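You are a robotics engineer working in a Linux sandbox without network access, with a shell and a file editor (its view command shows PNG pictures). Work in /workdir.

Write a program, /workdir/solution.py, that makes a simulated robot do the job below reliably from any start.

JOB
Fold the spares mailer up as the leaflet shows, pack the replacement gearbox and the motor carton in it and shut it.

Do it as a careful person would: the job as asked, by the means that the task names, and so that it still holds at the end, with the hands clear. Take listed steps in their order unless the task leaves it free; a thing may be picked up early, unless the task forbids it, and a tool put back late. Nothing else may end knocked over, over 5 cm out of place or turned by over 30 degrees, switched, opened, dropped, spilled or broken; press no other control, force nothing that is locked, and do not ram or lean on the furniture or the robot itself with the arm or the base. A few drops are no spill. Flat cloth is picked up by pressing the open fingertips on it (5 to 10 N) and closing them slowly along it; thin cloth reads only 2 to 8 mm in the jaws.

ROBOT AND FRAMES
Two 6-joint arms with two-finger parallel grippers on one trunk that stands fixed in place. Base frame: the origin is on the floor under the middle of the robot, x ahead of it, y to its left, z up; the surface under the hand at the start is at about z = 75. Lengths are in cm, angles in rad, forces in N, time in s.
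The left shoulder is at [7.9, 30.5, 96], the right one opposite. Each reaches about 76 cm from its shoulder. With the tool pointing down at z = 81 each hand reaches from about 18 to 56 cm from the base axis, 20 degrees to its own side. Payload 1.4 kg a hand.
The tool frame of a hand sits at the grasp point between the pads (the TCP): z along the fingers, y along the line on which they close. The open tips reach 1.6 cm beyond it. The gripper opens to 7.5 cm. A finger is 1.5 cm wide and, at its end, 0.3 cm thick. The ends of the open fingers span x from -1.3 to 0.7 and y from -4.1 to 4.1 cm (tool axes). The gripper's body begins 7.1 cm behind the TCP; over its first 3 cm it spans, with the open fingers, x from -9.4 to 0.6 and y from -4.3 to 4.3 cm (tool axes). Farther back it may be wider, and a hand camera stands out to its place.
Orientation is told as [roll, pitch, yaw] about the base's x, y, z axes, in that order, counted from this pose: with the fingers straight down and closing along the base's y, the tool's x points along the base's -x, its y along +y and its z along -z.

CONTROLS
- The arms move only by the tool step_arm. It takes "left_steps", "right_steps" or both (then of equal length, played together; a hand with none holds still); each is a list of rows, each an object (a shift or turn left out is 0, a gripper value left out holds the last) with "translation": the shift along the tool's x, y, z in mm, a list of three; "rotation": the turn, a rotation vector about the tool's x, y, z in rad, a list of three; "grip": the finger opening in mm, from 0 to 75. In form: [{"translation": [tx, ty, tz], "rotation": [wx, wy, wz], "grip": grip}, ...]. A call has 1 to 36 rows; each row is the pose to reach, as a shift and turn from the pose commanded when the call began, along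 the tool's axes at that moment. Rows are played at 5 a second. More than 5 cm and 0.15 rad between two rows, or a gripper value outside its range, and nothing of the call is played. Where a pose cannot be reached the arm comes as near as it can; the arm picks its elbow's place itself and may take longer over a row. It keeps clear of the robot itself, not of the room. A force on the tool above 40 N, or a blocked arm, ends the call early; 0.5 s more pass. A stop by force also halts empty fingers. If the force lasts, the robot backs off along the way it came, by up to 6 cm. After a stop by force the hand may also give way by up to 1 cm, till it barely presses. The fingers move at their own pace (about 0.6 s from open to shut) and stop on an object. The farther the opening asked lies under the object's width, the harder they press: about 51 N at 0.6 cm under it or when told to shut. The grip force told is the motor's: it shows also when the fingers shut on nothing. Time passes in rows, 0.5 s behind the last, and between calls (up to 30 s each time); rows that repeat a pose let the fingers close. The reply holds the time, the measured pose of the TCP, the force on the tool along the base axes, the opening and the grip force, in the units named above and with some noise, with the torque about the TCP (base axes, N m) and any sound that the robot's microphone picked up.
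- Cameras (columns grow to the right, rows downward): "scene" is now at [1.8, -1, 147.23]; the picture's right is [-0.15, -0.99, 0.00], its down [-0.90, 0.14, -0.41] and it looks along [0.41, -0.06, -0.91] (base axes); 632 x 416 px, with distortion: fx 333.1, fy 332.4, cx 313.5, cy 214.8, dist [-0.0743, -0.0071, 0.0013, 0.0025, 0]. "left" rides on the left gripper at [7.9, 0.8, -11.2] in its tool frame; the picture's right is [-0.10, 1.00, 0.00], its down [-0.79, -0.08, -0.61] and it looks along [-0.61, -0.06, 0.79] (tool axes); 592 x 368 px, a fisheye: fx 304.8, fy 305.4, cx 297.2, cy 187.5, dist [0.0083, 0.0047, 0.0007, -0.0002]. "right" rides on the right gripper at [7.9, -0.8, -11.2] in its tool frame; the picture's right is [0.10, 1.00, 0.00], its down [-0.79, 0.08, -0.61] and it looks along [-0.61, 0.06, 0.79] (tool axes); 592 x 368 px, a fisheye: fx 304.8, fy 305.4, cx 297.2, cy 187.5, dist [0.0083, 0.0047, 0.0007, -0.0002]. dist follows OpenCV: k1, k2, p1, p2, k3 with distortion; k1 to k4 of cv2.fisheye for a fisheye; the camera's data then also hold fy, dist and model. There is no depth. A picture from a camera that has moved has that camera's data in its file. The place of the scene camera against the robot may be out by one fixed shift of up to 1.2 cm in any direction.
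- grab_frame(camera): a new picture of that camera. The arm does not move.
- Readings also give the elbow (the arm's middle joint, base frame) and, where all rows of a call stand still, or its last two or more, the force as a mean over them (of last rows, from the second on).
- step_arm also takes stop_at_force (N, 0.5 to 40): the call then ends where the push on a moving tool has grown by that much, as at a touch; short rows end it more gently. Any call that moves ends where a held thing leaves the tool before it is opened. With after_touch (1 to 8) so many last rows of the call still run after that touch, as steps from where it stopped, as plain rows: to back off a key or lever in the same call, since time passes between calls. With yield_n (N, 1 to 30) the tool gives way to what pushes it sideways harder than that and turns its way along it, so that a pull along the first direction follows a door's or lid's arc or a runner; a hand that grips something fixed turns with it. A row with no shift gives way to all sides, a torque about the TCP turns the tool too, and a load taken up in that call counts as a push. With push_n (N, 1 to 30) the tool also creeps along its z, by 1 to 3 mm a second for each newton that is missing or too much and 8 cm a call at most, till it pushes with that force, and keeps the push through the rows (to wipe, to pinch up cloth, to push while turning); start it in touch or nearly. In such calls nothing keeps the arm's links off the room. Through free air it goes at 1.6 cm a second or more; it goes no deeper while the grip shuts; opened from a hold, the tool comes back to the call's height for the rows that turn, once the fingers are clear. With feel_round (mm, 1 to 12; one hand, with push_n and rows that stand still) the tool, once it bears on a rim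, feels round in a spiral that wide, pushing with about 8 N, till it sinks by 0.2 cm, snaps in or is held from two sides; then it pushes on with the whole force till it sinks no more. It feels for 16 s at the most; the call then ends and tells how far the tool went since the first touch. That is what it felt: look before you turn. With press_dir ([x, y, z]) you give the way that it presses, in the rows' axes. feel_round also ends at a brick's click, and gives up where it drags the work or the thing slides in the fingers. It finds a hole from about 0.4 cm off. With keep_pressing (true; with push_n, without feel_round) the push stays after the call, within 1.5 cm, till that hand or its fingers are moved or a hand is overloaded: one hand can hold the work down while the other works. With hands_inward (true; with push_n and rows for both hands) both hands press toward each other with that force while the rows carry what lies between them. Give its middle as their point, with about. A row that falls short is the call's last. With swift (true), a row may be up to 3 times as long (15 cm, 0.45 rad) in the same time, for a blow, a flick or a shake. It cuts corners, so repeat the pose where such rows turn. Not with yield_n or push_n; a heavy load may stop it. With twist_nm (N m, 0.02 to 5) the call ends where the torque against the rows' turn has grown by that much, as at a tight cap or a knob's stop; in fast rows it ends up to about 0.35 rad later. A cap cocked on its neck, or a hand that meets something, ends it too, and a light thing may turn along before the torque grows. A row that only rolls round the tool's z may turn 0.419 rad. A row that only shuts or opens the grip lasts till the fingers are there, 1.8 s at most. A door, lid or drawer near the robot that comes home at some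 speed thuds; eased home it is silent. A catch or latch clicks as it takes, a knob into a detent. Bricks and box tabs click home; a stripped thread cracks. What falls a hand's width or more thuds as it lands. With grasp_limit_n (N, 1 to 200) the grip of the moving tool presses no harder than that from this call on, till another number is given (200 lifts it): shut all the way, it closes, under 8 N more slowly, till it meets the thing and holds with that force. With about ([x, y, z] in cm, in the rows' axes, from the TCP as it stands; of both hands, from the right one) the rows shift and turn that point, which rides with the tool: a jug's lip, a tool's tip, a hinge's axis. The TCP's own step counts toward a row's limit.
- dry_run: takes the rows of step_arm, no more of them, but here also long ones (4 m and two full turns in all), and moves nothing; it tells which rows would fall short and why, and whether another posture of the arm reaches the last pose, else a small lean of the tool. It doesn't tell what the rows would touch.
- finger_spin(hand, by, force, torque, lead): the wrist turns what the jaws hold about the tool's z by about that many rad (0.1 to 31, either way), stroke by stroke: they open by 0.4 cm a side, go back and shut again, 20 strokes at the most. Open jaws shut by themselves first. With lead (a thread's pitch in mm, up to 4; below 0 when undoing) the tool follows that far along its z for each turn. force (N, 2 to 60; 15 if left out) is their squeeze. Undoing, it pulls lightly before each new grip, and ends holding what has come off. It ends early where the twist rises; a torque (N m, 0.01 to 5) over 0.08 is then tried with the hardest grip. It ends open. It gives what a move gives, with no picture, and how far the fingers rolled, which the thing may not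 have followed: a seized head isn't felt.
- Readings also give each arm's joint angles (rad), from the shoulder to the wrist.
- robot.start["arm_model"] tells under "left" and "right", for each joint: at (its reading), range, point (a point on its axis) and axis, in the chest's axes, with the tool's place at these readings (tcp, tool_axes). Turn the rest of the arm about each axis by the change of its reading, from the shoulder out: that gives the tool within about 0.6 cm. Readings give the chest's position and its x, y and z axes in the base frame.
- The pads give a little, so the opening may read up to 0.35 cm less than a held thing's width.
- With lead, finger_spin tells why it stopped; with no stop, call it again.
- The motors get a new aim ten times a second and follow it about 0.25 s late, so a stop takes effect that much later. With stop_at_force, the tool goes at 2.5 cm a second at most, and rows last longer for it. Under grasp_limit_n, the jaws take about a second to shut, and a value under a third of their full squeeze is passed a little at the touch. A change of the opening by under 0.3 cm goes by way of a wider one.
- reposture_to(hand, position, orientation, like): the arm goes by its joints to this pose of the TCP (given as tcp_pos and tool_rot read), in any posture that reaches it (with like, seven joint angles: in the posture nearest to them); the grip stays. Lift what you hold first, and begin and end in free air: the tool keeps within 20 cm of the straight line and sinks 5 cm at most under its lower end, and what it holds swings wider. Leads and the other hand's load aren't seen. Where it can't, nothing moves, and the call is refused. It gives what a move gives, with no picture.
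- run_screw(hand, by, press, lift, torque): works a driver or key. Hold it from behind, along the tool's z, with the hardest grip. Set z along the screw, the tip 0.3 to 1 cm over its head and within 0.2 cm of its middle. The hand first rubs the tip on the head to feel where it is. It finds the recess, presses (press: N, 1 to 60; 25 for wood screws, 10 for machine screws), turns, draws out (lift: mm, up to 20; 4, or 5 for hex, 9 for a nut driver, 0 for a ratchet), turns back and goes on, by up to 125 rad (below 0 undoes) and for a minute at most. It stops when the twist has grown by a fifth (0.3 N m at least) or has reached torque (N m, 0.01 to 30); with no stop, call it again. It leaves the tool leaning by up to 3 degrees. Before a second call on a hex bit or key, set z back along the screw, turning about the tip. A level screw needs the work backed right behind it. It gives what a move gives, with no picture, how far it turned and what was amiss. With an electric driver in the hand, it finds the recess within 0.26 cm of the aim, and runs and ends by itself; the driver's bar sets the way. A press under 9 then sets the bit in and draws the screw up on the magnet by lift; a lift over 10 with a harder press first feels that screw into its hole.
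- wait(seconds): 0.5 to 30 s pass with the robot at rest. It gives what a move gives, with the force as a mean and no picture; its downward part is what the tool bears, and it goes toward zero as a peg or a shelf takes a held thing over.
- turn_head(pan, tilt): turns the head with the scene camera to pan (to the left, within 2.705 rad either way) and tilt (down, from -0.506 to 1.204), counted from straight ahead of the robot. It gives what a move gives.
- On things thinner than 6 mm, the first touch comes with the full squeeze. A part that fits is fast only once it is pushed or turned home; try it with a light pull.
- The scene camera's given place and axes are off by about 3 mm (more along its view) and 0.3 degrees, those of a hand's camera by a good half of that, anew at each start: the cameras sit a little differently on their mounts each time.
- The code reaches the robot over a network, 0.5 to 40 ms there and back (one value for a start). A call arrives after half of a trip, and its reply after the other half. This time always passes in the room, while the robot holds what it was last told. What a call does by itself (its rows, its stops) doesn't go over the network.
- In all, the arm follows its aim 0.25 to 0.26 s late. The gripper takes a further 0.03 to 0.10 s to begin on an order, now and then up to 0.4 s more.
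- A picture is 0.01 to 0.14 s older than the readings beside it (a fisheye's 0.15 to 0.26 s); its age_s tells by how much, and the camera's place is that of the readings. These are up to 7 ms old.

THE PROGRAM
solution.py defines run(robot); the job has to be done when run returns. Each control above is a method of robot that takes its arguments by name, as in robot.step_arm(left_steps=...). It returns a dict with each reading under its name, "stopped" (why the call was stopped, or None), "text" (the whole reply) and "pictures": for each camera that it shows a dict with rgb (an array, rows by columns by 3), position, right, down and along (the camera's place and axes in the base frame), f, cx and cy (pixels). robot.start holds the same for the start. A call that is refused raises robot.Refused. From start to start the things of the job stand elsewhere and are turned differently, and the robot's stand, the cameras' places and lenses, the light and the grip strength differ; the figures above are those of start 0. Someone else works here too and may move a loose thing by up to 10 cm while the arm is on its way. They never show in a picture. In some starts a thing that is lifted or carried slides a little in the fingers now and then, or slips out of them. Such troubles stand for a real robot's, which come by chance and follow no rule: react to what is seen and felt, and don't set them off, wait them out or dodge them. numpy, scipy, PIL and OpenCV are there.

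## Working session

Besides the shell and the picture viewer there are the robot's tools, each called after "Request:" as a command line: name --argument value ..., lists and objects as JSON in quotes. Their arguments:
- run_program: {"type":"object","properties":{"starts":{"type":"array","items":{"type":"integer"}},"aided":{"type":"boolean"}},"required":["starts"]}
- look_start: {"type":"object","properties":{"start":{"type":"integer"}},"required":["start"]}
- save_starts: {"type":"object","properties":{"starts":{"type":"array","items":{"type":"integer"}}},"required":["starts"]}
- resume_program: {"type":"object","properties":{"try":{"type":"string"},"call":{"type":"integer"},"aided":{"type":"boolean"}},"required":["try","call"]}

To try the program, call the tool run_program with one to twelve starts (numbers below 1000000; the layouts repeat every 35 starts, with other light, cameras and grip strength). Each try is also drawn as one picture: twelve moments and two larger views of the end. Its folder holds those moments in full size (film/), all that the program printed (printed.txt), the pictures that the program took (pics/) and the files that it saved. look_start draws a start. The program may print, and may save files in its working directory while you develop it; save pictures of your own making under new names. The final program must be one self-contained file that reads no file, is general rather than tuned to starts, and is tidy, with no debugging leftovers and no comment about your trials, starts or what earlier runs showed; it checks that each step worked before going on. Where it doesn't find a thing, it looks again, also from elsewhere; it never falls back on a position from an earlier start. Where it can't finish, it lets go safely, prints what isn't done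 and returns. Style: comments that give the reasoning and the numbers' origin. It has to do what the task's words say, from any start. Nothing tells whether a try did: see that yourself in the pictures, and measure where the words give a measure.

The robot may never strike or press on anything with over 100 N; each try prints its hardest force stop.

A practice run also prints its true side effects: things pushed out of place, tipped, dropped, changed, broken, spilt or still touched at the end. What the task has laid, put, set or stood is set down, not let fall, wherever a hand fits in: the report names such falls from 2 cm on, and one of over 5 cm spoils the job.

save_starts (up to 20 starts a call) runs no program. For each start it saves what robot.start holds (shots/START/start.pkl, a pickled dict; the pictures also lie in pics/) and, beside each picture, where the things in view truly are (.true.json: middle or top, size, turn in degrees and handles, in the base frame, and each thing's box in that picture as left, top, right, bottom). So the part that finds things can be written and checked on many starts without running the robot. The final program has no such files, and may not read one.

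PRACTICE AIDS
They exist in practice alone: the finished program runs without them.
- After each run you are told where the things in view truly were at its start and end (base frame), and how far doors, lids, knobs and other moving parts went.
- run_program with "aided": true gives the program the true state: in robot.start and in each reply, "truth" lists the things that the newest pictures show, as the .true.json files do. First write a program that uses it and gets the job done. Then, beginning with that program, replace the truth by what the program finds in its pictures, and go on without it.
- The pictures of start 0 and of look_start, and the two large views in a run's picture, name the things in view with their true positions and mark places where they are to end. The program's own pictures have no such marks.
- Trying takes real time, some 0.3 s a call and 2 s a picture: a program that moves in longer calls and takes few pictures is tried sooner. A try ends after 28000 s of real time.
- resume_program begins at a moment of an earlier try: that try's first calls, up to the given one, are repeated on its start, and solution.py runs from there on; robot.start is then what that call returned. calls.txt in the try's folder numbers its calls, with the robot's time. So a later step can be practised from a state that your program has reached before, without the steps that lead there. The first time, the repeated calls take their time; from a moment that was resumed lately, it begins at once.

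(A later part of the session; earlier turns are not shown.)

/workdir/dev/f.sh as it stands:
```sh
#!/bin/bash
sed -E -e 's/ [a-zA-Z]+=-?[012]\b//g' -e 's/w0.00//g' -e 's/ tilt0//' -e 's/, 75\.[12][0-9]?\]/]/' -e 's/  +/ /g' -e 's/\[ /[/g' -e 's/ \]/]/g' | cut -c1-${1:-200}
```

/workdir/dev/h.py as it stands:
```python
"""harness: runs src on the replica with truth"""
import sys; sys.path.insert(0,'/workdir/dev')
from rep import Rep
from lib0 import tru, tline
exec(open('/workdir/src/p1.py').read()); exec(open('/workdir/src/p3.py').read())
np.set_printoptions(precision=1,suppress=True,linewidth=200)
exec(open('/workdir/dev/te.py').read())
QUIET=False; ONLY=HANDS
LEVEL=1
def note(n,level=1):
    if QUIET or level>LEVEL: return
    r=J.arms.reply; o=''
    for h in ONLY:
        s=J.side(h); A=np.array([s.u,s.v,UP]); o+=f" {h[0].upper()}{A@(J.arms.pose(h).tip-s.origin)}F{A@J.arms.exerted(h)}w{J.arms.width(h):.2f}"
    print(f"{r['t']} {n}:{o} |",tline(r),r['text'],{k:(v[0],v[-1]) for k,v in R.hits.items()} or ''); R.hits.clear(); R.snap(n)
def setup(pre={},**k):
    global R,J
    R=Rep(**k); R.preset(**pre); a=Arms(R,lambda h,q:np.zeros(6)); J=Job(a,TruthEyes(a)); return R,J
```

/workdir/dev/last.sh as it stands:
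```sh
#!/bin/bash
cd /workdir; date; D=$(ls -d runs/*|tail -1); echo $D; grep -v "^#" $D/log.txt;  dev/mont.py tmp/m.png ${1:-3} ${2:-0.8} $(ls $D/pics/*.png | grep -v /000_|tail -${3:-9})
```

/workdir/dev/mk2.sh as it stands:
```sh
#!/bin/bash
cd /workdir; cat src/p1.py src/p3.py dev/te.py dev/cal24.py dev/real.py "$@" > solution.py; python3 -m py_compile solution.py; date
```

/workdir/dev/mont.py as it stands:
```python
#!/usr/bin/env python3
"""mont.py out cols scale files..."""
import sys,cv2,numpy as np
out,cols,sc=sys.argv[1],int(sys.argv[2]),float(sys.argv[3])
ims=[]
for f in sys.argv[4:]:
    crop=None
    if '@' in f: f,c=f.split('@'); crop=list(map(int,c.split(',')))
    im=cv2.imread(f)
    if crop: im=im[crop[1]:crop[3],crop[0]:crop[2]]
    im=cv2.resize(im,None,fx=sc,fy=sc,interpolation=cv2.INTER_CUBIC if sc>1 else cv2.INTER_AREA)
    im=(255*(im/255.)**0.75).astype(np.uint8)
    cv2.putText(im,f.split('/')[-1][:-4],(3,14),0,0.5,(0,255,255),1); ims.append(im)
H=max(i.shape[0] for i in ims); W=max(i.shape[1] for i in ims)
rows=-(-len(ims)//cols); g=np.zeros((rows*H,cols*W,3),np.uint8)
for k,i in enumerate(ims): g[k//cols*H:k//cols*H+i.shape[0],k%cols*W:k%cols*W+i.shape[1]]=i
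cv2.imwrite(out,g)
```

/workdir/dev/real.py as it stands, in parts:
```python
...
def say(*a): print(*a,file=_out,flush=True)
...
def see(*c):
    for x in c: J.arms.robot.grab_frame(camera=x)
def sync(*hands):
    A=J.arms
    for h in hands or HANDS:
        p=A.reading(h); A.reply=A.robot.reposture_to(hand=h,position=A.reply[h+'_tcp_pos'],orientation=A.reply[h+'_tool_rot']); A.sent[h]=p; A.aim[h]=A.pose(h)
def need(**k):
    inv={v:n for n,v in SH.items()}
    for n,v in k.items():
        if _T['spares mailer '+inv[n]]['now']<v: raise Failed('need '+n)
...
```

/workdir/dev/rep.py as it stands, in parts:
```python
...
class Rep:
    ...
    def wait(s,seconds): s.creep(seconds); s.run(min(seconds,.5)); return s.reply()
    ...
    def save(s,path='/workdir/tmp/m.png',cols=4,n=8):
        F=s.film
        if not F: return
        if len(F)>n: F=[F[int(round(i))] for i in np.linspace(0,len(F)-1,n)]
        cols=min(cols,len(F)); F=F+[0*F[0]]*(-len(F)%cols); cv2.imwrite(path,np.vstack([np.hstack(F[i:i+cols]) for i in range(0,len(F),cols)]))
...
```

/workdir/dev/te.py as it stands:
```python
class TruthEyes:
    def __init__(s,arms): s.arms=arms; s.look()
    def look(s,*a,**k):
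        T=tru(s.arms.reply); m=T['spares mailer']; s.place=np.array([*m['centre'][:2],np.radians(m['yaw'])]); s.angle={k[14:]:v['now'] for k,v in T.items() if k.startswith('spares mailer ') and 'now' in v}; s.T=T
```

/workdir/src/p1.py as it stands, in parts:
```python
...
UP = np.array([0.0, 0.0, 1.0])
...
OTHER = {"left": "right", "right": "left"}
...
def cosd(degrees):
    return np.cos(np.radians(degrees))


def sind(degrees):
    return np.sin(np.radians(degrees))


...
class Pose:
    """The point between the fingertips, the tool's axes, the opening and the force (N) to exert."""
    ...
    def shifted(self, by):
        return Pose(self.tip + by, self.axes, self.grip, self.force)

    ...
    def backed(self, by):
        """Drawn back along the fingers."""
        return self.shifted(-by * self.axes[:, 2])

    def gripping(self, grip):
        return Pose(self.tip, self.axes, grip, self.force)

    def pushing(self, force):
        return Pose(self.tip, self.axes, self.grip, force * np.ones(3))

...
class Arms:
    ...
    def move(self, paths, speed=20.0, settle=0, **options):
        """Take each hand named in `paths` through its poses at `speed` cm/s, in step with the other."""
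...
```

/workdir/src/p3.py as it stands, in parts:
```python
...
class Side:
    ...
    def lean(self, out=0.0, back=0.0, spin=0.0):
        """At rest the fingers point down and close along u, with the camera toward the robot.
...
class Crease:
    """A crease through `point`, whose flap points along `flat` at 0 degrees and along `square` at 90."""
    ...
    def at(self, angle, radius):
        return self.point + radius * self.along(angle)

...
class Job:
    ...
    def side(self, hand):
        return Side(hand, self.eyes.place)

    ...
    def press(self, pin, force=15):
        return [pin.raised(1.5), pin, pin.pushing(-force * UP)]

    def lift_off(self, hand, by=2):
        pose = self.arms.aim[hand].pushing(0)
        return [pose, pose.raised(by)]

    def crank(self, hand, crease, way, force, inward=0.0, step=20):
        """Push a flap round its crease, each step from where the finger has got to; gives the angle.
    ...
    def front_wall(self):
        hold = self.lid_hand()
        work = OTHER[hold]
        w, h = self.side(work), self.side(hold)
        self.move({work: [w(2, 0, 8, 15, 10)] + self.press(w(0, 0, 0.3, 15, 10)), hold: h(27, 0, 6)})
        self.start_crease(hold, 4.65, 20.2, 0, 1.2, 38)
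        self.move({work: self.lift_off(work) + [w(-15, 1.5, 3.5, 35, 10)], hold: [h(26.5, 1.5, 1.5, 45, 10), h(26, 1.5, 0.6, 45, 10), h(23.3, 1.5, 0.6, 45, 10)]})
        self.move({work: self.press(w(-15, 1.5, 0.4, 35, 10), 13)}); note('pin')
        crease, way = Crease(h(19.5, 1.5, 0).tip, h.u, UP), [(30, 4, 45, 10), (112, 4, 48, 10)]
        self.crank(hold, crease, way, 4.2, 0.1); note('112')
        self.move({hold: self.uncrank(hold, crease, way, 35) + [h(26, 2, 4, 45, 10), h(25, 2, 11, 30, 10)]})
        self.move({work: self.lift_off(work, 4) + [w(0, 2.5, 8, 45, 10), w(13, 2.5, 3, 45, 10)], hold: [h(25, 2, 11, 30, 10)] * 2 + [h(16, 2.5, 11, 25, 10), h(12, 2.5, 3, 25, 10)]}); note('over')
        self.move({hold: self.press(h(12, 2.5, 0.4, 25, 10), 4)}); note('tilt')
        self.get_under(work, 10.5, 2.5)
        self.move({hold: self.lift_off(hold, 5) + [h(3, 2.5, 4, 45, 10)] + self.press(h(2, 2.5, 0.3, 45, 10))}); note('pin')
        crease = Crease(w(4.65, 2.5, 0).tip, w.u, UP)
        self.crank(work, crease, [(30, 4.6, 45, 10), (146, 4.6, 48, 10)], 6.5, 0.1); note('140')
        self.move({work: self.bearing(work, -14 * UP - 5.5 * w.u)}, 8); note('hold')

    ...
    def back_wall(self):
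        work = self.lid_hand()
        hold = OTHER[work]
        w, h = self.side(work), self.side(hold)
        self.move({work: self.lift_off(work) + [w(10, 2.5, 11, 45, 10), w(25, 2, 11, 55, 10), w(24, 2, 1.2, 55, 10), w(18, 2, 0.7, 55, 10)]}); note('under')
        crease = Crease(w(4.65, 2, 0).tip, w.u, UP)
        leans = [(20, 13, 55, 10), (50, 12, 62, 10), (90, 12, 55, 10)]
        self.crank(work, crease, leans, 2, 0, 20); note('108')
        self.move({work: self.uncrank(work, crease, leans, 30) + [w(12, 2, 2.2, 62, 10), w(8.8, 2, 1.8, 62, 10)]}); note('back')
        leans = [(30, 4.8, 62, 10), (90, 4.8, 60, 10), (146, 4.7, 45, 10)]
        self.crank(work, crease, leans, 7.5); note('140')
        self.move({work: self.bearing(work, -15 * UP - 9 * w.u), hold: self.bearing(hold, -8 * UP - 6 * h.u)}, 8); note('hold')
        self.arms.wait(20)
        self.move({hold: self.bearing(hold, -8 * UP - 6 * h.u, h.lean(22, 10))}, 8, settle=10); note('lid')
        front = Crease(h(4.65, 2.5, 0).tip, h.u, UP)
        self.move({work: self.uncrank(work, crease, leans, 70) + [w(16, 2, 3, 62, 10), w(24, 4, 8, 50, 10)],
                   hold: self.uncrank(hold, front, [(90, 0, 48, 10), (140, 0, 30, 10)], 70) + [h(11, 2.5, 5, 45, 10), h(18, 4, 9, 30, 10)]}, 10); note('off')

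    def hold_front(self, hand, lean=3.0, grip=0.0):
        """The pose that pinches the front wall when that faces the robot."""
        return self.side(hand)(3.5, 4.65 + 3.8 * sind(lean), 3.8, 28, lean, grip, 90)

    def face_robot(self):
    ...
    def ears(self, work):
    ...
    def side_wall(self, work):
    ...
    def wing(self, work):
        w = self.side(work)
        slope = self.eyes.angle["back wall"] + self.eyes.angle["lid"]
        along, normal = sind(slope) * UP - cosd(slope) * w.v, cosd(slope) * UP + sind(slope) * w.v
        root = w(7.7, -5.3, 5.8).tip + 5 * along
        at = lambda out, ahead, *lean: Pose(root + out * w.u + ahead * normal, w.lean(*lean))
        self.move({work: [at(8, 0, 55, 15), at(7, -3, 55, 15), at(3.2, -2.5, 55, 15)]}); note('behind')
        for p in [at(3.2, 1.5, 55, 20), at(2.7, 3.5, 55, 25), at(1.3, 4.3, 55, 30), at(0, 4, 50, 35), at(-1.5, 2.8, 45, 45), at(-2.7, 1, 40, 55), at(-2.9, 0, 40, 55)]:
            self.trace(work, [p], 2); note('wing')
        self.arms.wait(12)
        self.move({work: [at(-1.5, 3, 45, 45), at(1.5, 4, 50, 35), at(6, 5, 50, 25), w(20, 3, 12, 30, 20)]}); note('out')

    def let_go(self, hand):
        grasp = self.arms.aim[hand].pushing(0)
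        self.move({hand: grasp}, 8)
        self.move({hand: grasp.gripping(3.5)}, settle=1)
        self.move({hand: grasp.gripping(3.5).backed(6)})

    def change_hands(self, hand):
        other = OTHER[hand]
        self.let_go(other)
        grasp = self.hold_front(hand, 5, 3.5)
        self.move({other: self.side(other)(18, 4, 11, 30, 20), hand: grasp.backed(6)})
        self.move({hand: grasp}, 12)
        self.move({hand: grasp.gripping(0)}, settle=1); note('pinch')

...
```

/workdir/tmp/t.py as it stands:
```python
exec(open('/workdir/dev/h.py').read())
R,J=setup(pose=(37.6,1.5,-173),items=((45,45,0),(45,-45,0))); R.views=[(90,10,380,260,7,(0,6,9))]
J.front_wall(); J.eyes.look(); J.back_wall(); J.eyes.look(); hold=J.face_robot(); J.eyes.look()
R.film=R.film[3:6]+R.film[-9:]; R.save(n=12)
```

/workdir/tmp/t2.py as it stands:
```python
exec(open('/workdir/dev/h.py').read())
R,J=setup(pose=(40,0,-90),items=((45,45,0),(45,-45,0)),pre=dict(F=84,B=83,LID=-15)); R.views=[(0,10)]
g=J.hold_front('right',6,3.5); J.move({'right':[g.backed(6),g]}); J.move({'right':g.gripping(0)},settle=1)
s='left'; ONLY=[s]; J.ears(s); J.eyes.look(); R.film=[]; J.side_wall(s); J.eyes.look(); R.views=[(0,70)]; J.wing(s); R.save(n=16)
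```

```bash
cd /workdir && cp src/p3.py tmp/p3_v3.py && python3 - <<'E'
import re
s=open('src/p3.py').read()
a=s.index("        self.move({work: self.lift_off(work) + [w(-15, 1.5, 3.5, 35, 10)]"); b=s.index("        self.move({hold: self.press(h(12, 2.5, 0.4, 25, 10), 4)})")
s=s[:a]+"        self.move({work: self.lift_off(work, 3) + [w(13, 2.5, 3, 45, 10)], hold: [h(26, 2, 11, 20, 10), h(16, 2.5, 11, 25, 10), h(12, 2.5, 3, 25, 10)]}); note('over')\n"+s[b:]
s=s.replace("    def let_go(self, hand):",'''    def fold_tuck(self, work, bend=122):
        w, angle = self.side(work), self.eyes.angle
        toward = lambda rise: cosd(rise) * w.v + sind(rise) * UP

        def holding(lid, rise, grip=0.0, force=0.0):
            along, camera = -cosd(42) * toward(rise) - sind(42) * w.u, cosd(42) * w.u - sind(42) * toward(rise)
            return Pose(w(4.2, -5.1, 5.85).tip + 8.97 * toward(lid) + 2.5 * toward(rise),
                        np.column_stack([camera, np.cross(along, camera), along]), grip, force * toward(lid + 90))
        lid = 180 - angle["back wall"] - angle["lid"]
        grasp = holding(lid, 85, 5.5).shifted(3.6 * (toward(lid - angle["tuck flap"]) - toward(85)))
        self.move({work: [w(20, 0, 18, 35, 10, 5.5, 45), grasp.backed(6), grasp]}); note('round')
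        self.move({work: holding(lid, 85)}, 5, settle=2); note('pinch')
        self.move({work: [holding(125, 50, 0, 2), holding(bend + 13, 13, 0, 3)]}, 8); note('bent')
        self.arms.wait(10)
        grasp = holding(118, 58)
        self.move({work: grasp}, 8); note('back')
        self.move({work: grasp.gripping(4)}, settle=1)
        self.move({work: [grasp.gripping(4).backed(6), w(20, -3, 16, 45, 15)]}); note('off')

    def let_go(self, hand):''')
s=s.replace("[w(12, 2, 2.2, 62, 10), w(8.8, 2, 1.8, 62, 10)]","[w(12, 2, 1.7, 62, 10), w(8.8, 2, 1.4, 62, 10)]")
open('src/p3.py','w').write(s)
E
cat > tmp/t4.py <<'E'
exec(open('/workdir/dev/h.py').read())
R,J=setup(pose=(41.5,0,-90),items=((45,45,0),(45,-45,0)),pre=dict(F=(86,89),B=(84,89),LID=-20,T=0,lfe=(85,89),rfe=(85,89),lbe=(80,89),rbe=(80,89),lo=(48,90),ro=(48,90),lt=(48,90),rt=(48,90),li=(55,90),ri=(55,90),rw=84)); R.views=[(-60,15,380,260,7,(0,4,11))]
g=J.hold_front('right',3,3.5); J.move({'right':[g.backed(6),g]}); J.move({'right':g.gripping(0).pushing(-12*UP)},settle=1)
J.fold_tuck('left'); J.eyes.look(); J.wing('left'); R.save(n=16)
E
python3 tmp/t4.py | dev/f.sh 260
```

```text
8.7 round: L[4.2 -9.5 16.5]F[0. -0.6 -0.4]w5.50 R[4.4 5.3 2.9]F[0.2 0.7 -8.5]w0.24 | M[41.03, -0.27] -91.6 F=88 B=88 LID=-20 lfe=88 rfe=88 lbe=88 rbe=88 lo=89 ro=89 lt=89 rt=89 li=89 ri=89 rw=84 
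9.9 pinch: L[4.5 -7.3 16.8]F[-1. -1.7 -1.3]w0.17 R[4.5 5.3 2.8]F[0.1 0.7 -8.6]w0.24 | M[40.96, -0.3] -90.9 F=88 B=84 LID=-11 T=21 lfe=88 rfe=88 lbe=88 rbe=88 lo=89 ro=89 lt=89 rt=89 li=89 ri=89 rw=84 
12.3 bent: L[4.5 -9.3 12.9]F[1. -0.8 -1.4]w0.19 R[4.5 5.3 2.8]F[-0.2 0.8 -8.7]w0.24 | M[41.01, -0.36] -90.7 F=88 B=81 LID=-36 T=121 lfe=88 rfe=88 lbe=88 rbe=88 lo=89 ro=89 lt=89 rt=89 li=89 ri=89 rw=84 
14.4 back: L[4.3 -8. 15.8]F[-0.2 0.6 0.3]w0.19 R[4.7 5.3 2.8]F[-0.4 0.9 -8.8]w0.24 | M[41.06, -0.49] -90.9 F=88 B=83 LID=-21 T=60 lfe=88 rfe=88 lbe=88 rbe=88 lo=89 ro=89 lt=89 rt=89 li=89 ri=89 rw=84 
19.2 off: L[20. -3.1 15.9]F[-0. 0.5 0.6] R[4.7 5.1 2.8]F[-0.4 1.1 -8.6]w0.24 | M[41.28, -0.63] -91.8 F=88 B=83 LID=-20 T=68 lfe=88 rfe=88 lbe=88 rbe=88 lo=89 ro=89 lt=89 rt=89 li=89 ri=89 rw=84 
20.6 behind: L[10.7 -9.6 9.]F[0.4 -0.6 0.] R[4.2 4.7 2.8]F[-0.4 1.1 -8.6]w0.23 | M[41.3, -0.64] -91.9 F=88 B=83 LID=-20 T=68 lfe=88 rfe=88 lbe=88 rbe=88 lo=89 ro=89 lt=89 rt=89 li=89 ri=89 rw=84 
21.4 wing: L[11.4 -6.7 10.8]F[-0.8 -0.4 -0.2] R[4.3 4.8 2.8]F[-0.5 1.1 -8.6]w0.24 | M[41.23, -0.63, 75.4] -91.6 tilt3 F=91 B=90 LID=-16 T=68 lfe=88 rfe=88 lbe=88 rbe=88 lo=89 ro=89 lt=89 rt=89 li=89 ri=89 lw=5 rw=84 
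22.2 wing: L[10.9 -4.9 11.5]F[-1.8 -0.2 0.1] R[4.3 4.8 2.8]F[-0.5 1.1 -8.7]w0.23 | M[41.16, -0.61, 75.41] -91.3 tilt4 F=91 B=91 LID=-12 T=68 lfe=88 rfe=88 lbe=88 rbe=88 lo=89 ro=89 lt=89 rt=89 li=89 ri=89 lw=22 rw=84 
22.8 wing: L[9.4 -4.2 12.2]F[-2.4 -0.2 -0.2] R[4.3 4.8 2.8]F[-0.6 1.1 -8.7]w0.23 | M[41.18, -0.66, 75.4] -91.7 tilt3 F=91 B=91 LID=-10 T=68 lfe=89 rfe=89 lbe=88 rbe=88 lo=89 ro=89 lt=89 rt=89 li=89 ri=89 lw=43 rw=84 
23.4 wing: L[8.4 -4.9 12.2]F[-3.3 0.3 -0.5] R[4.5 4.9 2.8]F[-0.8 0.9 -9.2]w0.23 | M[41.17, -0.9, 75.36] -92.5 tilt3 F=91 B=91 LID=-10 T=68 lfe=89 rfe=89 lbe=88 rbe=88 lo=89 ro=89 lt=89 rt=89 li=89 ri=89 lw=53 rw=84 
24.2 wing: L[7.4 -6. 11.7]F[-5.5 -1.2 -2.] R[4.8 5. 2.8]F[-1.4 0.5 -10.3]w0.21 | M[41.12, -1.38] -94.1 F=89 B=91 LID=-12 T=69 lfe=88 rfe=88 lbe=88 rbe=88 lo=89 ro=89 lt=89 rt=89 li=89 ri=89 lw=71 rw=84 
25.0 wing: L[6.7 -7.8 11.]F[-5.4 -1.5 -2.1] R[5.1 5.1 2.8]F[-1.9 0.4 -11.]w0.21 | M[41.08, -1.75] -95.2 F=90 B=88 LID=-20 T=69 lfe=88 rfe=88 lbe=88 rbe=88 lo=89 ro=89 lt=89 rt=89 li=89 ri=89 lw=88 rw=84 
25.6 wing: L[6.5 -8.6 10.6]F[-5.7 -1.6 -2.6] R[5.3 5.1 2.8]F[-2.2 0.3 -11.4]w0.21 | M[41.01, -1.9] -95.2 F=90 B=85 LID=-22 T=69 lfe=88 rfe=88 lbe=88 rbe=88 lo=89 ro=89 lt=89 rt=89 li=89 ri=89 lw=88 rw=84 
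28.3 out: L[19.7 2.8 12.1]F[1.4 0.6 0.8] R[5.4 5.3 2.8]F[-2.6 0.4 -11.4]w0.24 | M[40.7, -1.76] -92.8 F=89 B=89 LID=-20 T=69 lfe=88 rfe=88 lbe=88 rbe=88 lo=89 ro=89 lt=89 rt=89 li=89 ri=89 lw=50 rw=84 
```

View /workdir/tmp/m.png

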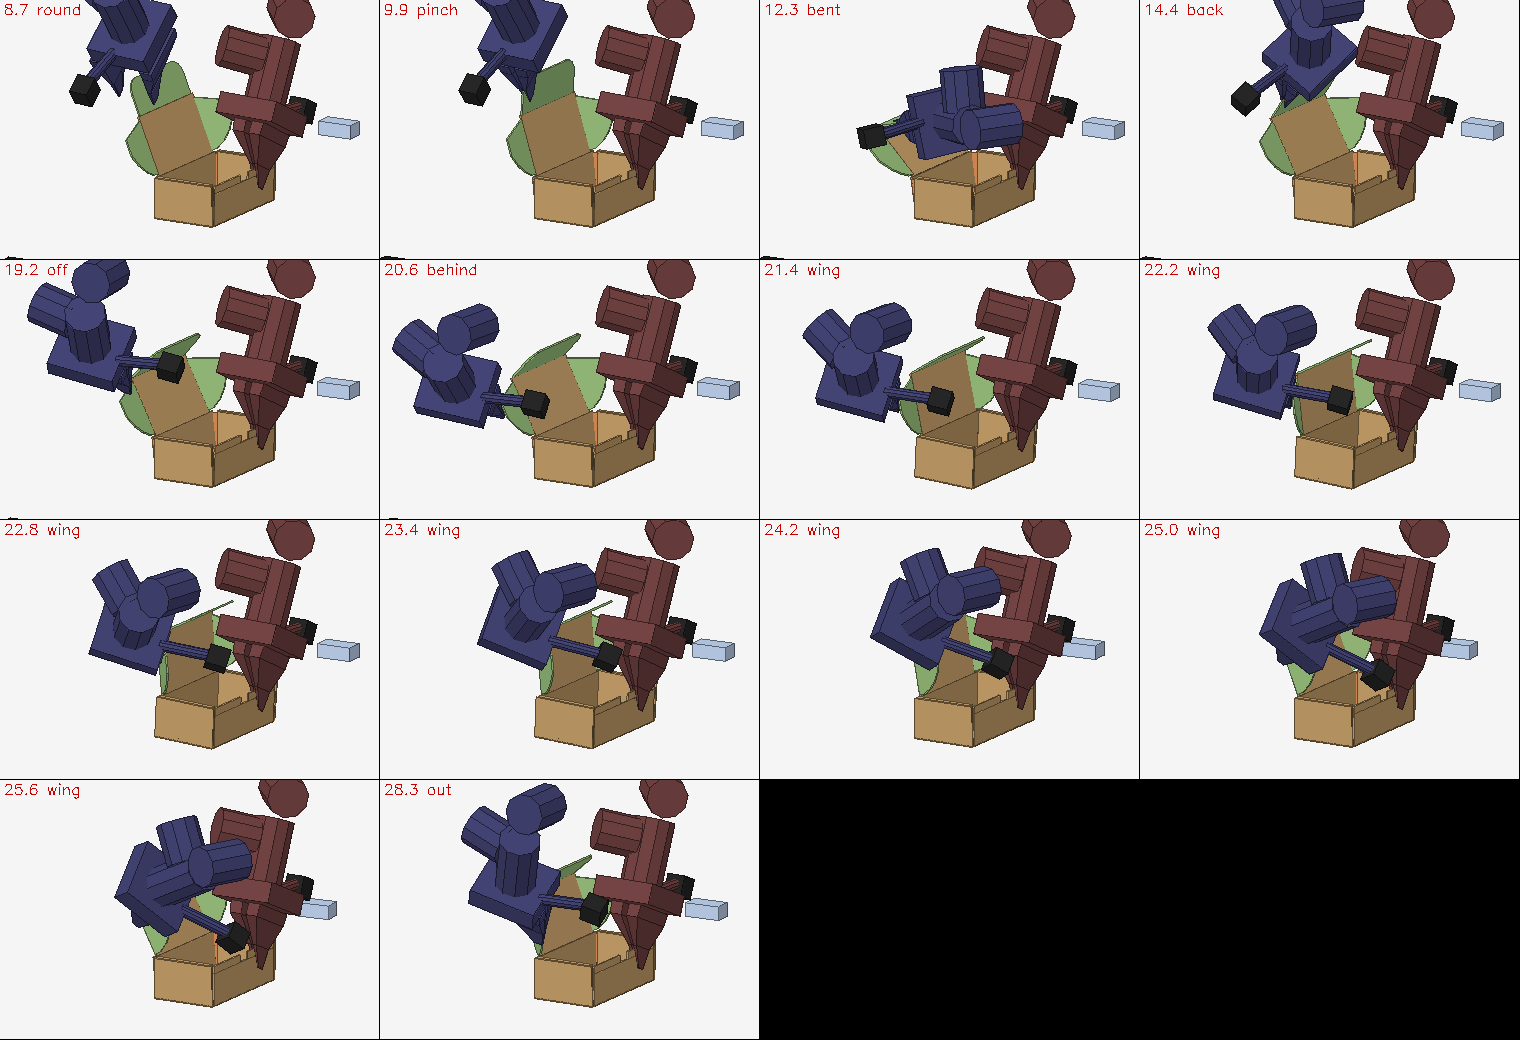

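```bash
cd /workdir && python3 - <<'E'
s=open('src/p3.py').read()
a=s.index("        at = lambda out, ahead, *lean"); b=s.index("    def fold_tuck")
s=s[:a]+'''        at = lambda out, ahead, *lean: Pose(root + out * w.u + ahead * normal, w.lean(*lean))
        self.move({work: [at(8, 0, 55, 15), at(7, -3, 55, 15), at(3.2, -2.5, 55, 15), at(3.2, 1.2, 55, 20)]}); note('behind')
        crease, way = Crease(root + 1.1 * normal, w.u, normal), [(20, 3.3, 55, 20), (90, 3.2, 50, 35), (135, 3.2, 42, 50)]
        self.crank(work, crease, way, 2.4, 0, 30); note('wing')
        self.move({work: at(-2.9, 0, 40, 55).pushing(-1.5 * normal - 1.2 * w.u)}, 10); note('wing')
        self.arms.wait(12)
        self.move({work: [at(-1.5, 3, 45, 45), at(1.5, 4, 50, 35), at(6, 5, 50, 25), w(20, 3, 12, 30, 20)]}); note('out')

'''+s[b:]
open('src/p3.py','w').write(s)
E
sed -i "s/^J.fold_tuck/ONLY=['left']; J.fold_tuck/; s/J.wing('left')/LEVEL=2; J.wing('left')/" tmp/t4.py; python3 tmp/t4.py | dev/f.sh 260 | sed -E 's/ [lr](fe|be|o|t|i)=[0-9]+//g' | tail -12;  python3 tmp/t2.py | dev/f.sh 260 | tail -22
```

```text
20.8 behind: L[11.1 -6.6 10.6]F[-0.9 -0.5 -0.2] | M[41.25, -0.63, 75.4] -91.7 tilt3 F=91 B=91 LID=-16 T=68 lw=4 rw=84 
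20.8 crank -1 3.4 -0.6: L[11.1 -6.6 10.6]F[-0.9 -0.5 -0.2] | M[41.25, -0.63, 75.4] -91.7 tilt3 F=91 B=91 LID=-16 T=68 lw=4 rw=84 
21.6 crank 24 3.5 0.7: L[10.9 -5.3 11.2]F[-1.8 -0. -0.] | M[41.18, -0.61, 75.41] -91.4 tilt4 F=91 B=91 LID=-12 T=68 lw=16 rw=84 
22.4 crank 48 3.2 1.1: L[9.8 -4.5 11.9]F[-1.9 -0.3 -0.6] | M[41.2, -0.64, 75.41] -91.6 tilt4 F=91 B=91 LID=-12 T=68 lw=35 rw=84 
23.2 crank 64 2.9 2.3: L[8.9 -4.4 12.2]F[-2.6 0.1 -0.5] | M[41.21, -0.73, 75.39] -92.0 tilt3 F=91 B=91 LID=-10 T=68 lw=49 rw=84 
24.0 crank 75 2.5 3.8: L[8.3 -4.7 12.4]F[-3.8 0.7 -0.2] | M[41.16, -0.99, 75.36] -92.7 tilt3 F=91 B=91 LID=-10 T=69 lw=56 rw=84 
24.8 crank 87 2.3 4.4: L[7.8 -4.9 12.4]F[-4.3 0.9 -0.] | M[41.09, -1.29, 75.31] -93.4 tilt2 F=91 B=91 LID=-10 T=69 lw=62 rw=85 
25.6 crank 103 1.8 4.0: L[7.3 -5.5 12.6]F[-4.2 0.5 -0.5] | M[40.97, -1.58] -93.9 tilt2 F=91 B=91 LID=-12 T=69 lw=68 rw=85 
26.4 crank 121 1.3 5.4: L[7. -6.2 12.4]F[-4.9 -1.7 -2.] | M[40.99, -1.74] -94.3 F=89 B=91 LID=-13 T=69 lw=74 rw=85 
27.2 wing: L[7. -6.4 12.3]F[-4.1 -1.6 -1.9] | M[40.96, -1.75] -94.0 F=89 B=91 LID=-15 T=69 lw=75 rw=85 
28.0 wing: L[6.4 -8.8 11.]F[-4.8 -2.8 -3.] | M[41.01, -1.96] -94.7 F=89 B=86 LID=-21 T=69 lw=88 rw=85 
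30.7 out: L[19.7 2.8 12.1]F[1.4 0.6 0.8] | M[40.79, -1.83] -92.8 F=89 B=90 LID=-20 T=69 lw=50 rw=85 
8.1 pin: L[17. -7.2 1.8]F[-0.2 -0.2 0.8] | M[39.93, -0.04] -91.7 F=88 B=82 LID=-15 
13.6 ear: L[6.2 -3.2 2.5]F[-1.8 -1.6 -1.1] | M[39.98, -0.12] -92.1 F=88 B=75 LID=-16 lbe=137 
15.8 out: L[14.9 -0.8 1.8]F[1. 0. 1.] | M[39.91, -0.08] -91.6 F=88 B=82 LID=-16 lbe=82 
22.5 ear: L[6.2 3.1 1.8]F[-1.9 1.8 -0.9] | M[39.84, -0.09] -90.7 F=87 B=82 LID=-15 lfe=157 lbe=80 {'plate left': (16.2, 16.2)}
25.3 out: L[14.8 1.2 1.8]F[1.7 0.8 2.5] | M[39.91, -0.13] -91.1 F=88 B=82 LID=-15 lfe=94 lbe=80 
28.3 tilt: L[24.1 2. 1.4]F[0.1 0.4 0.6] | M[40.17, -0.27, 76.28] -91.8 tilt6 F=87 B=82 LID=-15 lfe=93 lbe=79 ro=5 
29.5 under: L[19. 1.6 0.6]F[-0.3 -0.6 -0.6] | M[40.3, -0.14, 76.34] -91.6 tilt7 F=87 B=82 LID=-15 lfe=93 lbe=79 ro=5 
30.9 down: L[19.1 1.5 0.5]F[-0.3 -0.3 -0.1] | M[40.14, 0.15] -91.2 F=87 B=81 LID=-15 lfe=92 lbe=79 lo=8 lt=4 li=4 
33.3 up: L[8.4 0.3 9.7]F[-0.8 -0.2 -0.5] | M[40.18, 0.11] -91.5 F=87 B=81 LID=-16 lfe=92 lbe=90 lo=91 lt=9 li=9 
39.5 close: L[8.7 0.2 2.8]F[-0.5 1. 1.6]w0.97 | M[40.09, 0.09] -91.0 tilt1 F=88 B=82 LID=-15 lfe=90 lbe=89 lo=90 lt=89 li=91 sound: a click 
40.1 slack: L[8.7 0.2 2.7]F[-0.4 0.1 0.1]w0.97 | M[40.09, 0.08] -91.0 tilt1 F=88 B=83 LID=-15 lfe=90 lbe=89 lo=90 lt=89 li=91 
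41.3 open: L[8.7 0.2 2.7]F[-0.3 0.1 -0.1]w3.50 | M[40.09, 0.09] -91.0 F=87 B=83 LID=-16 lfe=88 lbe=88 lo=88 lt=89 li=89 
43.1 off: L[17. 2.8 10.1]F[-0.2 0.5 0.3]w3.50 | M[40.08, 0.09] -91.0 F=87 B=83 LID=-16 lfe=88 lbe=88 lo=88 lt=89 li=89 
44.9 behind: L[11.1 -6.2 10.7]F[-0.8 -0.7 -0.3] | M[40.05, 0.09, 75.47] -90.9 tilt4 F=91 B=91 LID=-12 lfe=89 lbe=88 lo=89 lt=89 li=89 lw=4 
51.3 wing: L[7.3 -6.4 12.3]F[-4.1 -1.7 -1.8] | M[40.23, -0.71] -93.0 F=88 B=91 LID=-10 lfe=88 lbe=88 lo=89 lt=89 li=89 lw=74 
52.1 wing: L[6.8 -9. 11.6]F[-5.9 -2.9 -3.6] | M[40.35, -0.93] -93.9 F=88 B=84 LID=-14 lfe=88 lbe=88 lo=89 lt=89 li=89 lw=88 
54.8 out: L[19.7 2.7 12.1]F[1.4 0.6 0.8] | M[40.08, -0.84] -92.1 F=88 B=88 LID=-15 lfe=88 lbe=88 lo=89 lt=89 li=89 lw=50 
```

```bash
cd /workdir && grep -E "behind|wing|off" runs/039*/log.txt | dev/f.sh 220; grep -n "def wing" -A12 runs/039*/solution.py 2>/dev/null | head -20; ls runs/039*
```

```text
104.2 off: L[18. 4.1 8.8]F[1.1 -0. 1.2] R[23.9 4.2 7.8]F[1.6 0.5 1.1] | M[37.5, 1.3] -174.0 F=86 B=80 LID=-4 lbe=-4
182.7 off: L[16.9 3. 9.9]F[0.8 0.4 1.3]w3.54 | M[41.2, -0.4] -90.0 F=90 B=66 LID=-4 lfe=89 lbe=89 lo=90 lt=80 li=99
184.4 behind: L[11.6 -10.2 9.]F[-2. -0. -0.9] | M[41.2, -0.5] -91.0 F=90 B=67 LID=-3 lfe=89 lbe=89 lo=90 lt=80 li=99 lw=4
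185.5 wing: L[11.2 -6.4 10.2]F[-1.7 0.4 0.4] | M[41.2, -0.5] -91.0 tilt1 F=91 B=74 LID=-3 lfe=89 lbe=89 lo=90 lt=80 li=99 lw=28
186.2 wing: L[10.6 -4.9 11.7]F[-1.4 1.1 0.9] | M[41.2, -0.5, 75.3] -91.0 tilt1 F=91 B=74 LID=-3 lfe=89 lbe=89 lo=90 lt=80 li=99 lw=50
186.9 wing: L[9. -3.8 12.5]F[-2.1 0.2 -0.1] | M[41.2, -0.5, 75.3] -91.0 tilt1 F=91 B=74 lfe=89 lbe=89 lo=90 lt=80 li=99 lw=78
187.9 wing: L[7.5 -4. 12.]F[-0.9 0. 0.1] | M[41.2, -0.5] -91.0 tilt1 F=91 B=74 lfe=89 lbe=89 lo=90 lt=80 li=99 lw=98
188.8 wing: L[6.1 -5.1 11.8]F[-2.7 -2.9 -2.] | M[41.2, -0.5] -91.0 F=90 B=74 LID=-5 lfe=89 lbe=89 lo=90 lt=80 li=99 lw=119
189.8 wing: L[5.1 -7. 11.3]F[-4.2 -5. -3.8] | M[41.2, -0.5] -91.0 F=90 B=66 LID=-6 lfe=89 lbe=89 lo=90 lt=80 li=99 lw=136
190.5 wing: L[4.8 -7.8 10.8]F[-2.9 -3.4 -3.2] | M[41.2, -0.5] -91.0 F=90 B=64 LID=-6 lfe=89 lbe=89 lo=90 lt=80 li=99 lw=145
442:    def wing(self, work):
443-        w = self.side(work)
444-        slope = self.eyes.angle["back wall"] + self.eyes.angle["lid"]
445-        along, normal = sind(slope) * UP - cosd(slope) * w.v, cosd(slope) * UP + sind(slope) * w.v
446-        root = w(7.7, -5.3, 5.8).tip + 5 * along
447-        at = lambda out, ahead, *lean: Pose(root + out * w.u + ahead * normal, w.lean(*lean))
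448-        self.move({work: [at(8, 0, 55, 15), at(7, -3, 55, 15), at(3.2, -2.5, 55, 15)]}); note('behind')
449-        for p in [at(3.2, 1.5, 55, 20), at(2.7, 3.5, 55, 25), at(1.3, 4.3, 55, 30), at(0, 4, 50, 35), at(-1.5, 2.8, 45, 45), at(-2.7, 1, 40, 55), at(-2.9, 0, 40, 55)]:
450-            self.trace(work, [p], 2); note('wing')
451-        self.arms.wait(12)
452-        self.move({work: [at(-1.5, 3, 45, 45), at(1.5, 4, 50, 35), at(6, 5, 50, 25), w(20, 3, 12, 30, 20)]}); note('out')
453-
454-    def let_go(self, hand):
calls.txt
film
film.png
log.txt
pics
printed.txt
solution.py
state.pkl
```

```bash
cd /workdir && python3 - <<'E'
s=open('src/p3.py').read()
s=s.replace("Crease(root + 1.1 * normal, w.u, normal), [(20, 3.3, 55, 20), (90, 3.2, 50, 35), (135, 3.2, 42, 50)]","Crease(root + (1.2 + 0.18 * (90 - self.eyes.angle['back wall'])) * normal, w.u, normal), [(20, 3.3, 55, 20), (90, 2.8, 45, 40), (135, 2.6, 42, 50)]")
open('src/p3.py','w').write(s)
E
python3 tmp/t4.py | dev/f.sh 260 | sed -E 's/ [lr](fe|be|o|t|i)=[0-9]+//g' | tail -10;  python3 tmp/t2.py | dev/f.sh 260 | tail -3; python3 tmp/t.py | dev/f.sh | tail -9
cat > dev/e16.py <<'E'
def run(robot):
    global ONLY
    J=setup(robot); look=lambda:(see('scene'),J.eyes.look()); sync()
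    try:
        J.front_wall(); look(); need(F=120); J.back_wall(); look(); need(B=70); hold=J.face_robot(); look()
        for s,k in ((OTHER[hold],'l'),(hold,'r')):
            ONLY=[s]; J.ears(s); look(); need(**{k+'fe':50,k+'be':50}); J.side_wall(s); look(); need(**{k+'t':70})
            if s==hold: J.fold_tuck(s); look()
            J.wing(s); look()
            if s!=hold: J.change_hands(s); J.eyes.look()
    except Failed as e: say(e); see('scene')
E
dev/mk2.sh dev/e16.py
```

```text
21.6 crank 4 3.4 0.3: L[11.1 -5.1 11.3]F[-1.5 0.2 0.1] | M[41.1, -0.59, 75.41] -91.1 tilt4 F=91 B=91 LID=-10 T=68 lw=13 rw=84 
22.4 crank 29 3.2 0.7: L[10.5 -4. 12.1]F[-1.8 -0.1 -0.3] | M[41.04, -0.58, 75.41] -91.0 tilt4 F=91 B=91 LID=-10 T=68 lw=29 rw=84 
23.2 crank 47 2.9 1.5: L[9.7 -3.6 12.5]F[-2.3 0. -0.4] | M[41.12, -0.65, 75.4] -91.6 tilt3 F=91 B=91 LID=-10 T=68 lw=47 rw=84 
24.0 crank 56 2.6 2.8: L[9.1 -3.7 12.7]F[-3.2 0.5 -0.3] | M[41.14, -0.77, 75.38] -92.2 tilt3 F=91 B=91 LID=-10 T=69 lw=58 rw=84 
24.8 crank 76 2.5 3.2: L[8.3 -3.4 12.9]F[-3.2 0.7 0.1] | M[41.1, -0.87, 75.37] -92.3 tilt3 F=91 B=91 LID=-11 T=69 lw=80 rw=84 
25.6 crank 99 2.2 3.4: L[7.4 -3.8 13.]F[-3.4 0. -0.4] | M[41.05, -1.11, 75.33] -93.0 tilt3 F=91 B=91 LID=-14 T=69 lw=101 rw=84 
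26.4 crank 122 1.8 5.0: L[6.7 -4.4 12.9]F[-4.4 -1.8 -1.7] | M[41.08, -1.32] -93.4 tilt1 F=90 B=91 LID=-18 T=69 lw=110 rw=84 
27.2 wing: L[6.6 -4.7 12.7]F[-4. -1.7 -1.6] | M[41.2, -1.41] -93.4 F=89 B=91 LID=-18 T=69 lw=110 rw=84 
28.2 wing: L[5.1 -8.3 11.3]F[-3.5 -3.9 -3.5] | M[41.19, -1.5] -93.6 F=89 B=82 LID=-34 T=69 lw=141 rw=84 
30.9 out: L[19.7 2.8 12.1]F[1.4 0.6 0.8] | M[41.08, -1.43] -92.5 F=88 B=82 LID=-20 T=69 lw=86 rw=84 
50.5 wing: L[6. -3.8 12.7]F[-3.1 -2.1 -1.3] | M[40.26, -0.18] -92.1 F=87 B=88 LID=-15 lfe=88 lbe=88 lo=89 lt=89 li=89 lw=120 
51.5 wing: L[4.3 -7.4 11.4]F[-2.1 -4.3 -3.1] | M[40.24, -0.18] -91.9 F=87 B=81 LID=-26 lfe=88 lbe=88 lo=88 lt=89 li=89 lw=152 
54.2 out: L[19.7 2.7 12.1]F[1.4 0.6 0.8] | M[40.16, -0.15] -91.4 F=87 B=81 LID=-16 lfe=88 lbe=88 lo=88 lt=89 li=89 lw=93 
35.3 under: L[1.6 2.8 2.7]F[-4.9 -0.1 -13.4] R[18.2 2.2 0.4]F[-0.8 -0.7 0.2] | M[37.52, 1.17] -172.8 F=143 B=3 LID=25 
39.3 108: L[1.6 2.9 2.6]F[-4.4 -0.1 -13.] R[4.6 1.9 12.1]F[-2.4 0. -1.] | M[37.46, 1.03] -173.5 F=143 B=68 LID=44 
41.3 back: L[1.6 2.9 2.6]F[-4.9 -0.1 -13.5] R[9. 2.1 1.4]F[-2.6 -1.2 -0.7] | M[37.46, 1.12] -173.1 F=143 B=24 LID=36 T=-6 
47.7 140: L[1.7 3.1 2.5]F[-4.7 -0.2 -13.3] R[1.7 2.1 2.9]F[-12.8 -1.4 -13.8] | M[37.29, 0.98] -173.9 F=143 B=141 LID=-20 T=-6 
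48.7 hold: L[1.6 3.1 3.]F[-8. -0.6 -10.6] R[1.2 2.1 3.1]F[-6.9 0.1 -14.] | M[37.23, 1.52, 75.09] -173.2 F=143 B=139 LID=-19 T=-6 
52.2 lid: L[0.3 3.1 3.7]F[-4.2 -0.6 -8.1] R[1.3 2.2 3.]F[-7.1 0.1 -14.] | M[37.13, 1.39] -171.2 F=143 B=141 LID=-54 T=-6 
56.0 off: L[17.7 4.2 8.9]F[2.3 0.2 2.3] R[23.7 4. 7.9]F[1.7 0.7 1.] | M[37.25, 1.54] -171.1 F=87 B=82 LID=-24 T=-6 
61.0 pinch: L[17.6 3.4 8.9]F[1.7 0.2 1.8] R[-5.1 3.7 3.9]F[-0.1 -0.5 -0.7]w0.24 | M[37.25, 1.58] -171.2 F=84 B=82 LID=-24 T=-6 
64.2 turned: L[17.6 3.3 8.9]F[1.5 0.2 1.6] R[4.8 1.4 3.9]F[-0.3 0.4 -0.3]w0.24 | M[41.72, 0.18] -90.4 F=83 B=80 LID=-24 T=-6 
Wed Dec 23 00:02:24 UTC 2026
```

```bash
cd /workdir && sed -i "/note('lid')/d" src/p3.py && dev/mk2.sh dev/e16.py
```

```text
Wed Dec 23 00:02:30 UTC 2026
```

Request:
resume_program --try "024_start24" --call 8 --aided true

```text
start 24: the program ran to its end; ended at 93 s after 41 calls; force stops 0; side effects: none; picture: runs/040_start24/film.png
truly, at the start (base frame, cm): spares mailer middle [37.6, -1.3, 75.1], turned -107.0 degrees; replacement gearbox middle [55.8, 15.9, 76.0], turned 77.0 degrees; spares mailer inside top [38.0, -1.4, 75.3], turned -107.0 degrees; motor carton middle [53.0, -25.1, 76.0], turned 6.0 degrees; spares mailer right inner wall middle [32.2, -18.7, 75.1], turned to -0.0 degrees (shut 90.0, open 0.0); spares mailer left inner wall middle [43.0, 16.2, 75.1], turned to -0.0 degrees (shut 90.0, open 0.0); clipboard middle [45.5, 71.0, 75.9], turned -84.0 degrees; spares mailer left front ear middle [33.6, 11.0, 75.1], turned to -0.0 degrees (shut 90.0, open 0.0); spares mailer right wall top middle [33.2, -15.7, 75.1], turned to -0.0 degrees (shut 90.0, open 0.0); spares mailer left wall top middle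 [42.1, 13.1, 75.1], turned to -0.0 degrees (shut 90.0, open 0.0); packing box middle [-7.0, 63.0, 79.0], turned 3.0 degrees; spares mailer left outer wall middle [41.1, 10.0, 75.1], turned to -0.0 degrees (shut 90.0, open 0.0); spares mailer right outer wall middle [34.1, -12.6, 75.1], turned to -0.0 degrees (shut 90.0, open 0.0); packing box lid middle [-7.5, 72.0, 89.0], turned to 105.0 degrees (shut 0.0, open 120.0); spares mailer right back ear middle [41.6, -13.5, 75.1], turned to 0.0 degrees (shut 90.0, open 0.0)
truly, at the end (base frame, cm): spares mailer middle [37.7, 0.9, 75.2], turned -171.0 degrees; replacement gearbox middle [57.4, 15.7, 76.0], turned 100.0 degrees; spares mailer inside top [37.7, 0.5, 75.3], turned -171.0 degrees; motor carton middle [53.0, -25.1, 76.0], turned 6.0 degrees; spares mailer tuck flap middle [41.0, -20.9, 76.9], turned to 0.6 degrees (shut 90.0, open 0.0); spares mailer right lid wing middle [30.2, -15.4, 75.8], turned to 0.4 degrees (shut 90.0, open 0.0); spares mailer lid middle [39.9, -14.0, 75.8], turned to 8.6 degrees (shut 90.0, open 0.0); spares mailer front wall middle [36.9, 5.7, 78.1], turned to 85.9 degrees (shut 90.0, open 0.0); spares mailer right front ear middle [26.5, 4.2, 77.9], turned to -5.5 degrees (shut 90.0, open 0.0); spares mailer right back ear middle [28.4, -8.1, 75.2], turned to 0.6 degrees (shut 90.0, open 0.0); spares mailer back wall middle [38.8, -6.7, 75.2], turned to -0.0 degrees (shut 90.0, open 0.0); spares mailer left lid wing middle [49.6, -12.4, 75.8], turned to 0.4 degrees (shut 90.0, open 0.0); spares mailer left front ear middle [47.3, 7.4, 77.9], turned to -5.5 degrees (shut 90.0, open 0.0); spares mailer right outer wall middle [26.0, -0.9, 75.2], turned to 0.3 degrees (shut 90.0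, open 0.0); spares mailer right wall top middle [22.8, -1.4, 75.2], turned to -0.0 degrees (shut 90.0, open 0.0); spares mailer left back ear middle [49.2, -4.9, 75.2], turned to 0.8 degrees (shut 90.0, open 0.0)
truly, parts that move: spares mailer right inner wall turns from 90 (shut) to 0 (open) degrees: -0 at the start, -0 to -0 on the way, -0 at the end; spares mailer left inner wall turns from 90 (shut) to 0 (open) degrees: -0 at the start, -0 to -0 on the way, -0 at the end; spares mailer left front ear turns from 90 (shut) to 0 (open) degrees: -0 at the start, -16.5 to 0.1 on the way, -5.5 at the end; spares mailer right wall top turns from 90 (shut) to 0 (open) degrees: -0 at the start, -0 to -0 on the way, -0 at the end; spares mailer left wall top turns from 90 (shut) to 0 (open) degrees: -0 at the start, -0 to 0.1 on the way, 0.1 at the end; spares mailer left outer wall turns from 90 (shut) to 0 (open) degrees: -0 at the start, -0 to 0.8 on the way, 0.2 at the end; spares mailer right outer wall turns from 90 (shut) to 0 (open) degrees: -0 at the start, -0 to 1 on the way, 0.3 at the end; packing box lid turns from 0 (shut) to 120 (open) degrees: 105 at the start, 105 to 105 on the way, 105 at the end
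```

```bash
cd /workdir && dev/last.sh 3 0.8 12 | dev/f.sh 230
```

```text
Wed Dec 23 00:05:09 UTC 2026
runs/040_start24
26.7 butt: L[0.1 0.2 0.4]F[-3.7 -0.1 -15.7] R[24.5 -0.1 -0.1]F[-6.5 0.1 -3.3] | M[37.4, 1.7] -173.0 
30.9 lift: L[0.1 0.2 0.4]F[-3.7 -0.1 -15.7] R[19.2 -0.2 11.9]F[-4.8 0.6 -0.3] | M[37.4, 1.7] -173.0 B=9 LID=39 T=7
33.1 let go: L[0.3 0.1 0.3]F[-0.7 -0.2 -16.] R[26.3 -0.1 3.1]F[-0.2 -0.1 -0.7] | M[37.4, 1.7] -173.0 LID=15
35.9 over: L[12.9 2.5 3.2]F[-0.6 0.2 -0.7] R[12. 2.4 3.4]F[-1.6 -0.8 -3.2] | M[37.4, 1.6] -173.0 LID=15
37.4 tilt: L[12.9 2.5 3.1]F[-0.1 0.3 -0.1] R[12.3 2.5 0.3]F[-1.2 -0.4 -5.1] | M[37.4, 1.3, 77.2] -173.0 tilt11 LID=11
38.9 under: L[9.2 2.7 0.6]F[-1.3 -0.1 -1.1] R[12.3 2.6 0.3]F[-1.1 -0.3 -4.8] | M[37.4, 1.3, 77.2] -173.0 tilt11 LID=11
42.1 pin: L[9.4 2.6 0.5]F[-1.8 0.1 -0.7] R[2.2 2.9 0.1]F[-0.9 -0.2 -14.9] | M[37.4, 1.5, 75.5] -174.0 tilt5 F=9 B=5 LID=12
50.5 140: L[1.4 2.7 2.9]F[-10.1 -0.9 -10.6] R[2.4 2.9 -0.]F[-1.6 -0.4 -15.1] | M[37.4, 1.3] -174.0 F=138 LID=12 lfe=-6 rfe=-6
51.7 hold: L[1.5 2.8 2.7]F[-5.6 -0.1 -13.5] R[2.4 2.9 -0.]F[-1.6 -0.4 -15.1] | M[37.4, 1.3] -174.0 F=139 LID=12 lfe=-10 rfe=-10
55.6 under: L[2.1 2.9 2.4]F[-6.2 -0.4 -13.5] R[18.1 1.7 0.7]F[-0.3 0.3 -0.] | M[37.4, 1.9] -171.0 F=143 lfe=-14 rfe=-14
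60.4 108: L[2.1 2.9 2.4]F[-6.2 -0.3 -13.4] R[4.5 2.2 11.9]F[0.4 -0.2 0.] | M[37.4, 1.9] -171.0 F=144 LID=8 lfe=-15 rfe=-15
62.5 back: L[2.1 2.9 2.4]F[-6.2 -0.3 -13.4] R[8.8 1.8 1.6]F[-1. -0.1 -0.8] | M[37.4, 1.9] -171.0 F=144 LID=8 lfe=-16 rfe=-16
67.2 140: L[2.1 2.9 2.4]F[-6.2 -0.3 -13.4] R[0.7 2.5 2.2]F[-0.8 -0.3 -1.1] | M[37.4, 1.9] -171.0 F=144 LID=8 lfe=-16 rfe=-16
68.5 hold: L[1.8 2.9 2.6]F[-5.3 -0.1 -7.9] R[1.2 4.1 0.3]F[-3.5 0.4 -7.5] | M[37.4, 1.5] -171.0 F=142 LID=8 lfe=-16 rfe=-16
93.2 off: L[17.9 4.2 8.9]F[0.9 -0.2 1.2] R[23.8 4.2 7.8]F[1.7 0.4 1.5] | M[37.7, 0.9] -171.0 F=86 LID=9 lfe=-6 rfe=-6
need B
```

```bash
cd /workdir && sed -i "s/w(25, 2, 11, 55, 10), w(24, 2, 1.2, 55, 10)/w(27, 2, 9, 55, 10), w(26.5, 2, 0.9, 55, 10)/" src/p3.py && dev/mk2.sh dev/e16.py
```

```text
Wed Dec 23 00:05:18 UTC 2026
```

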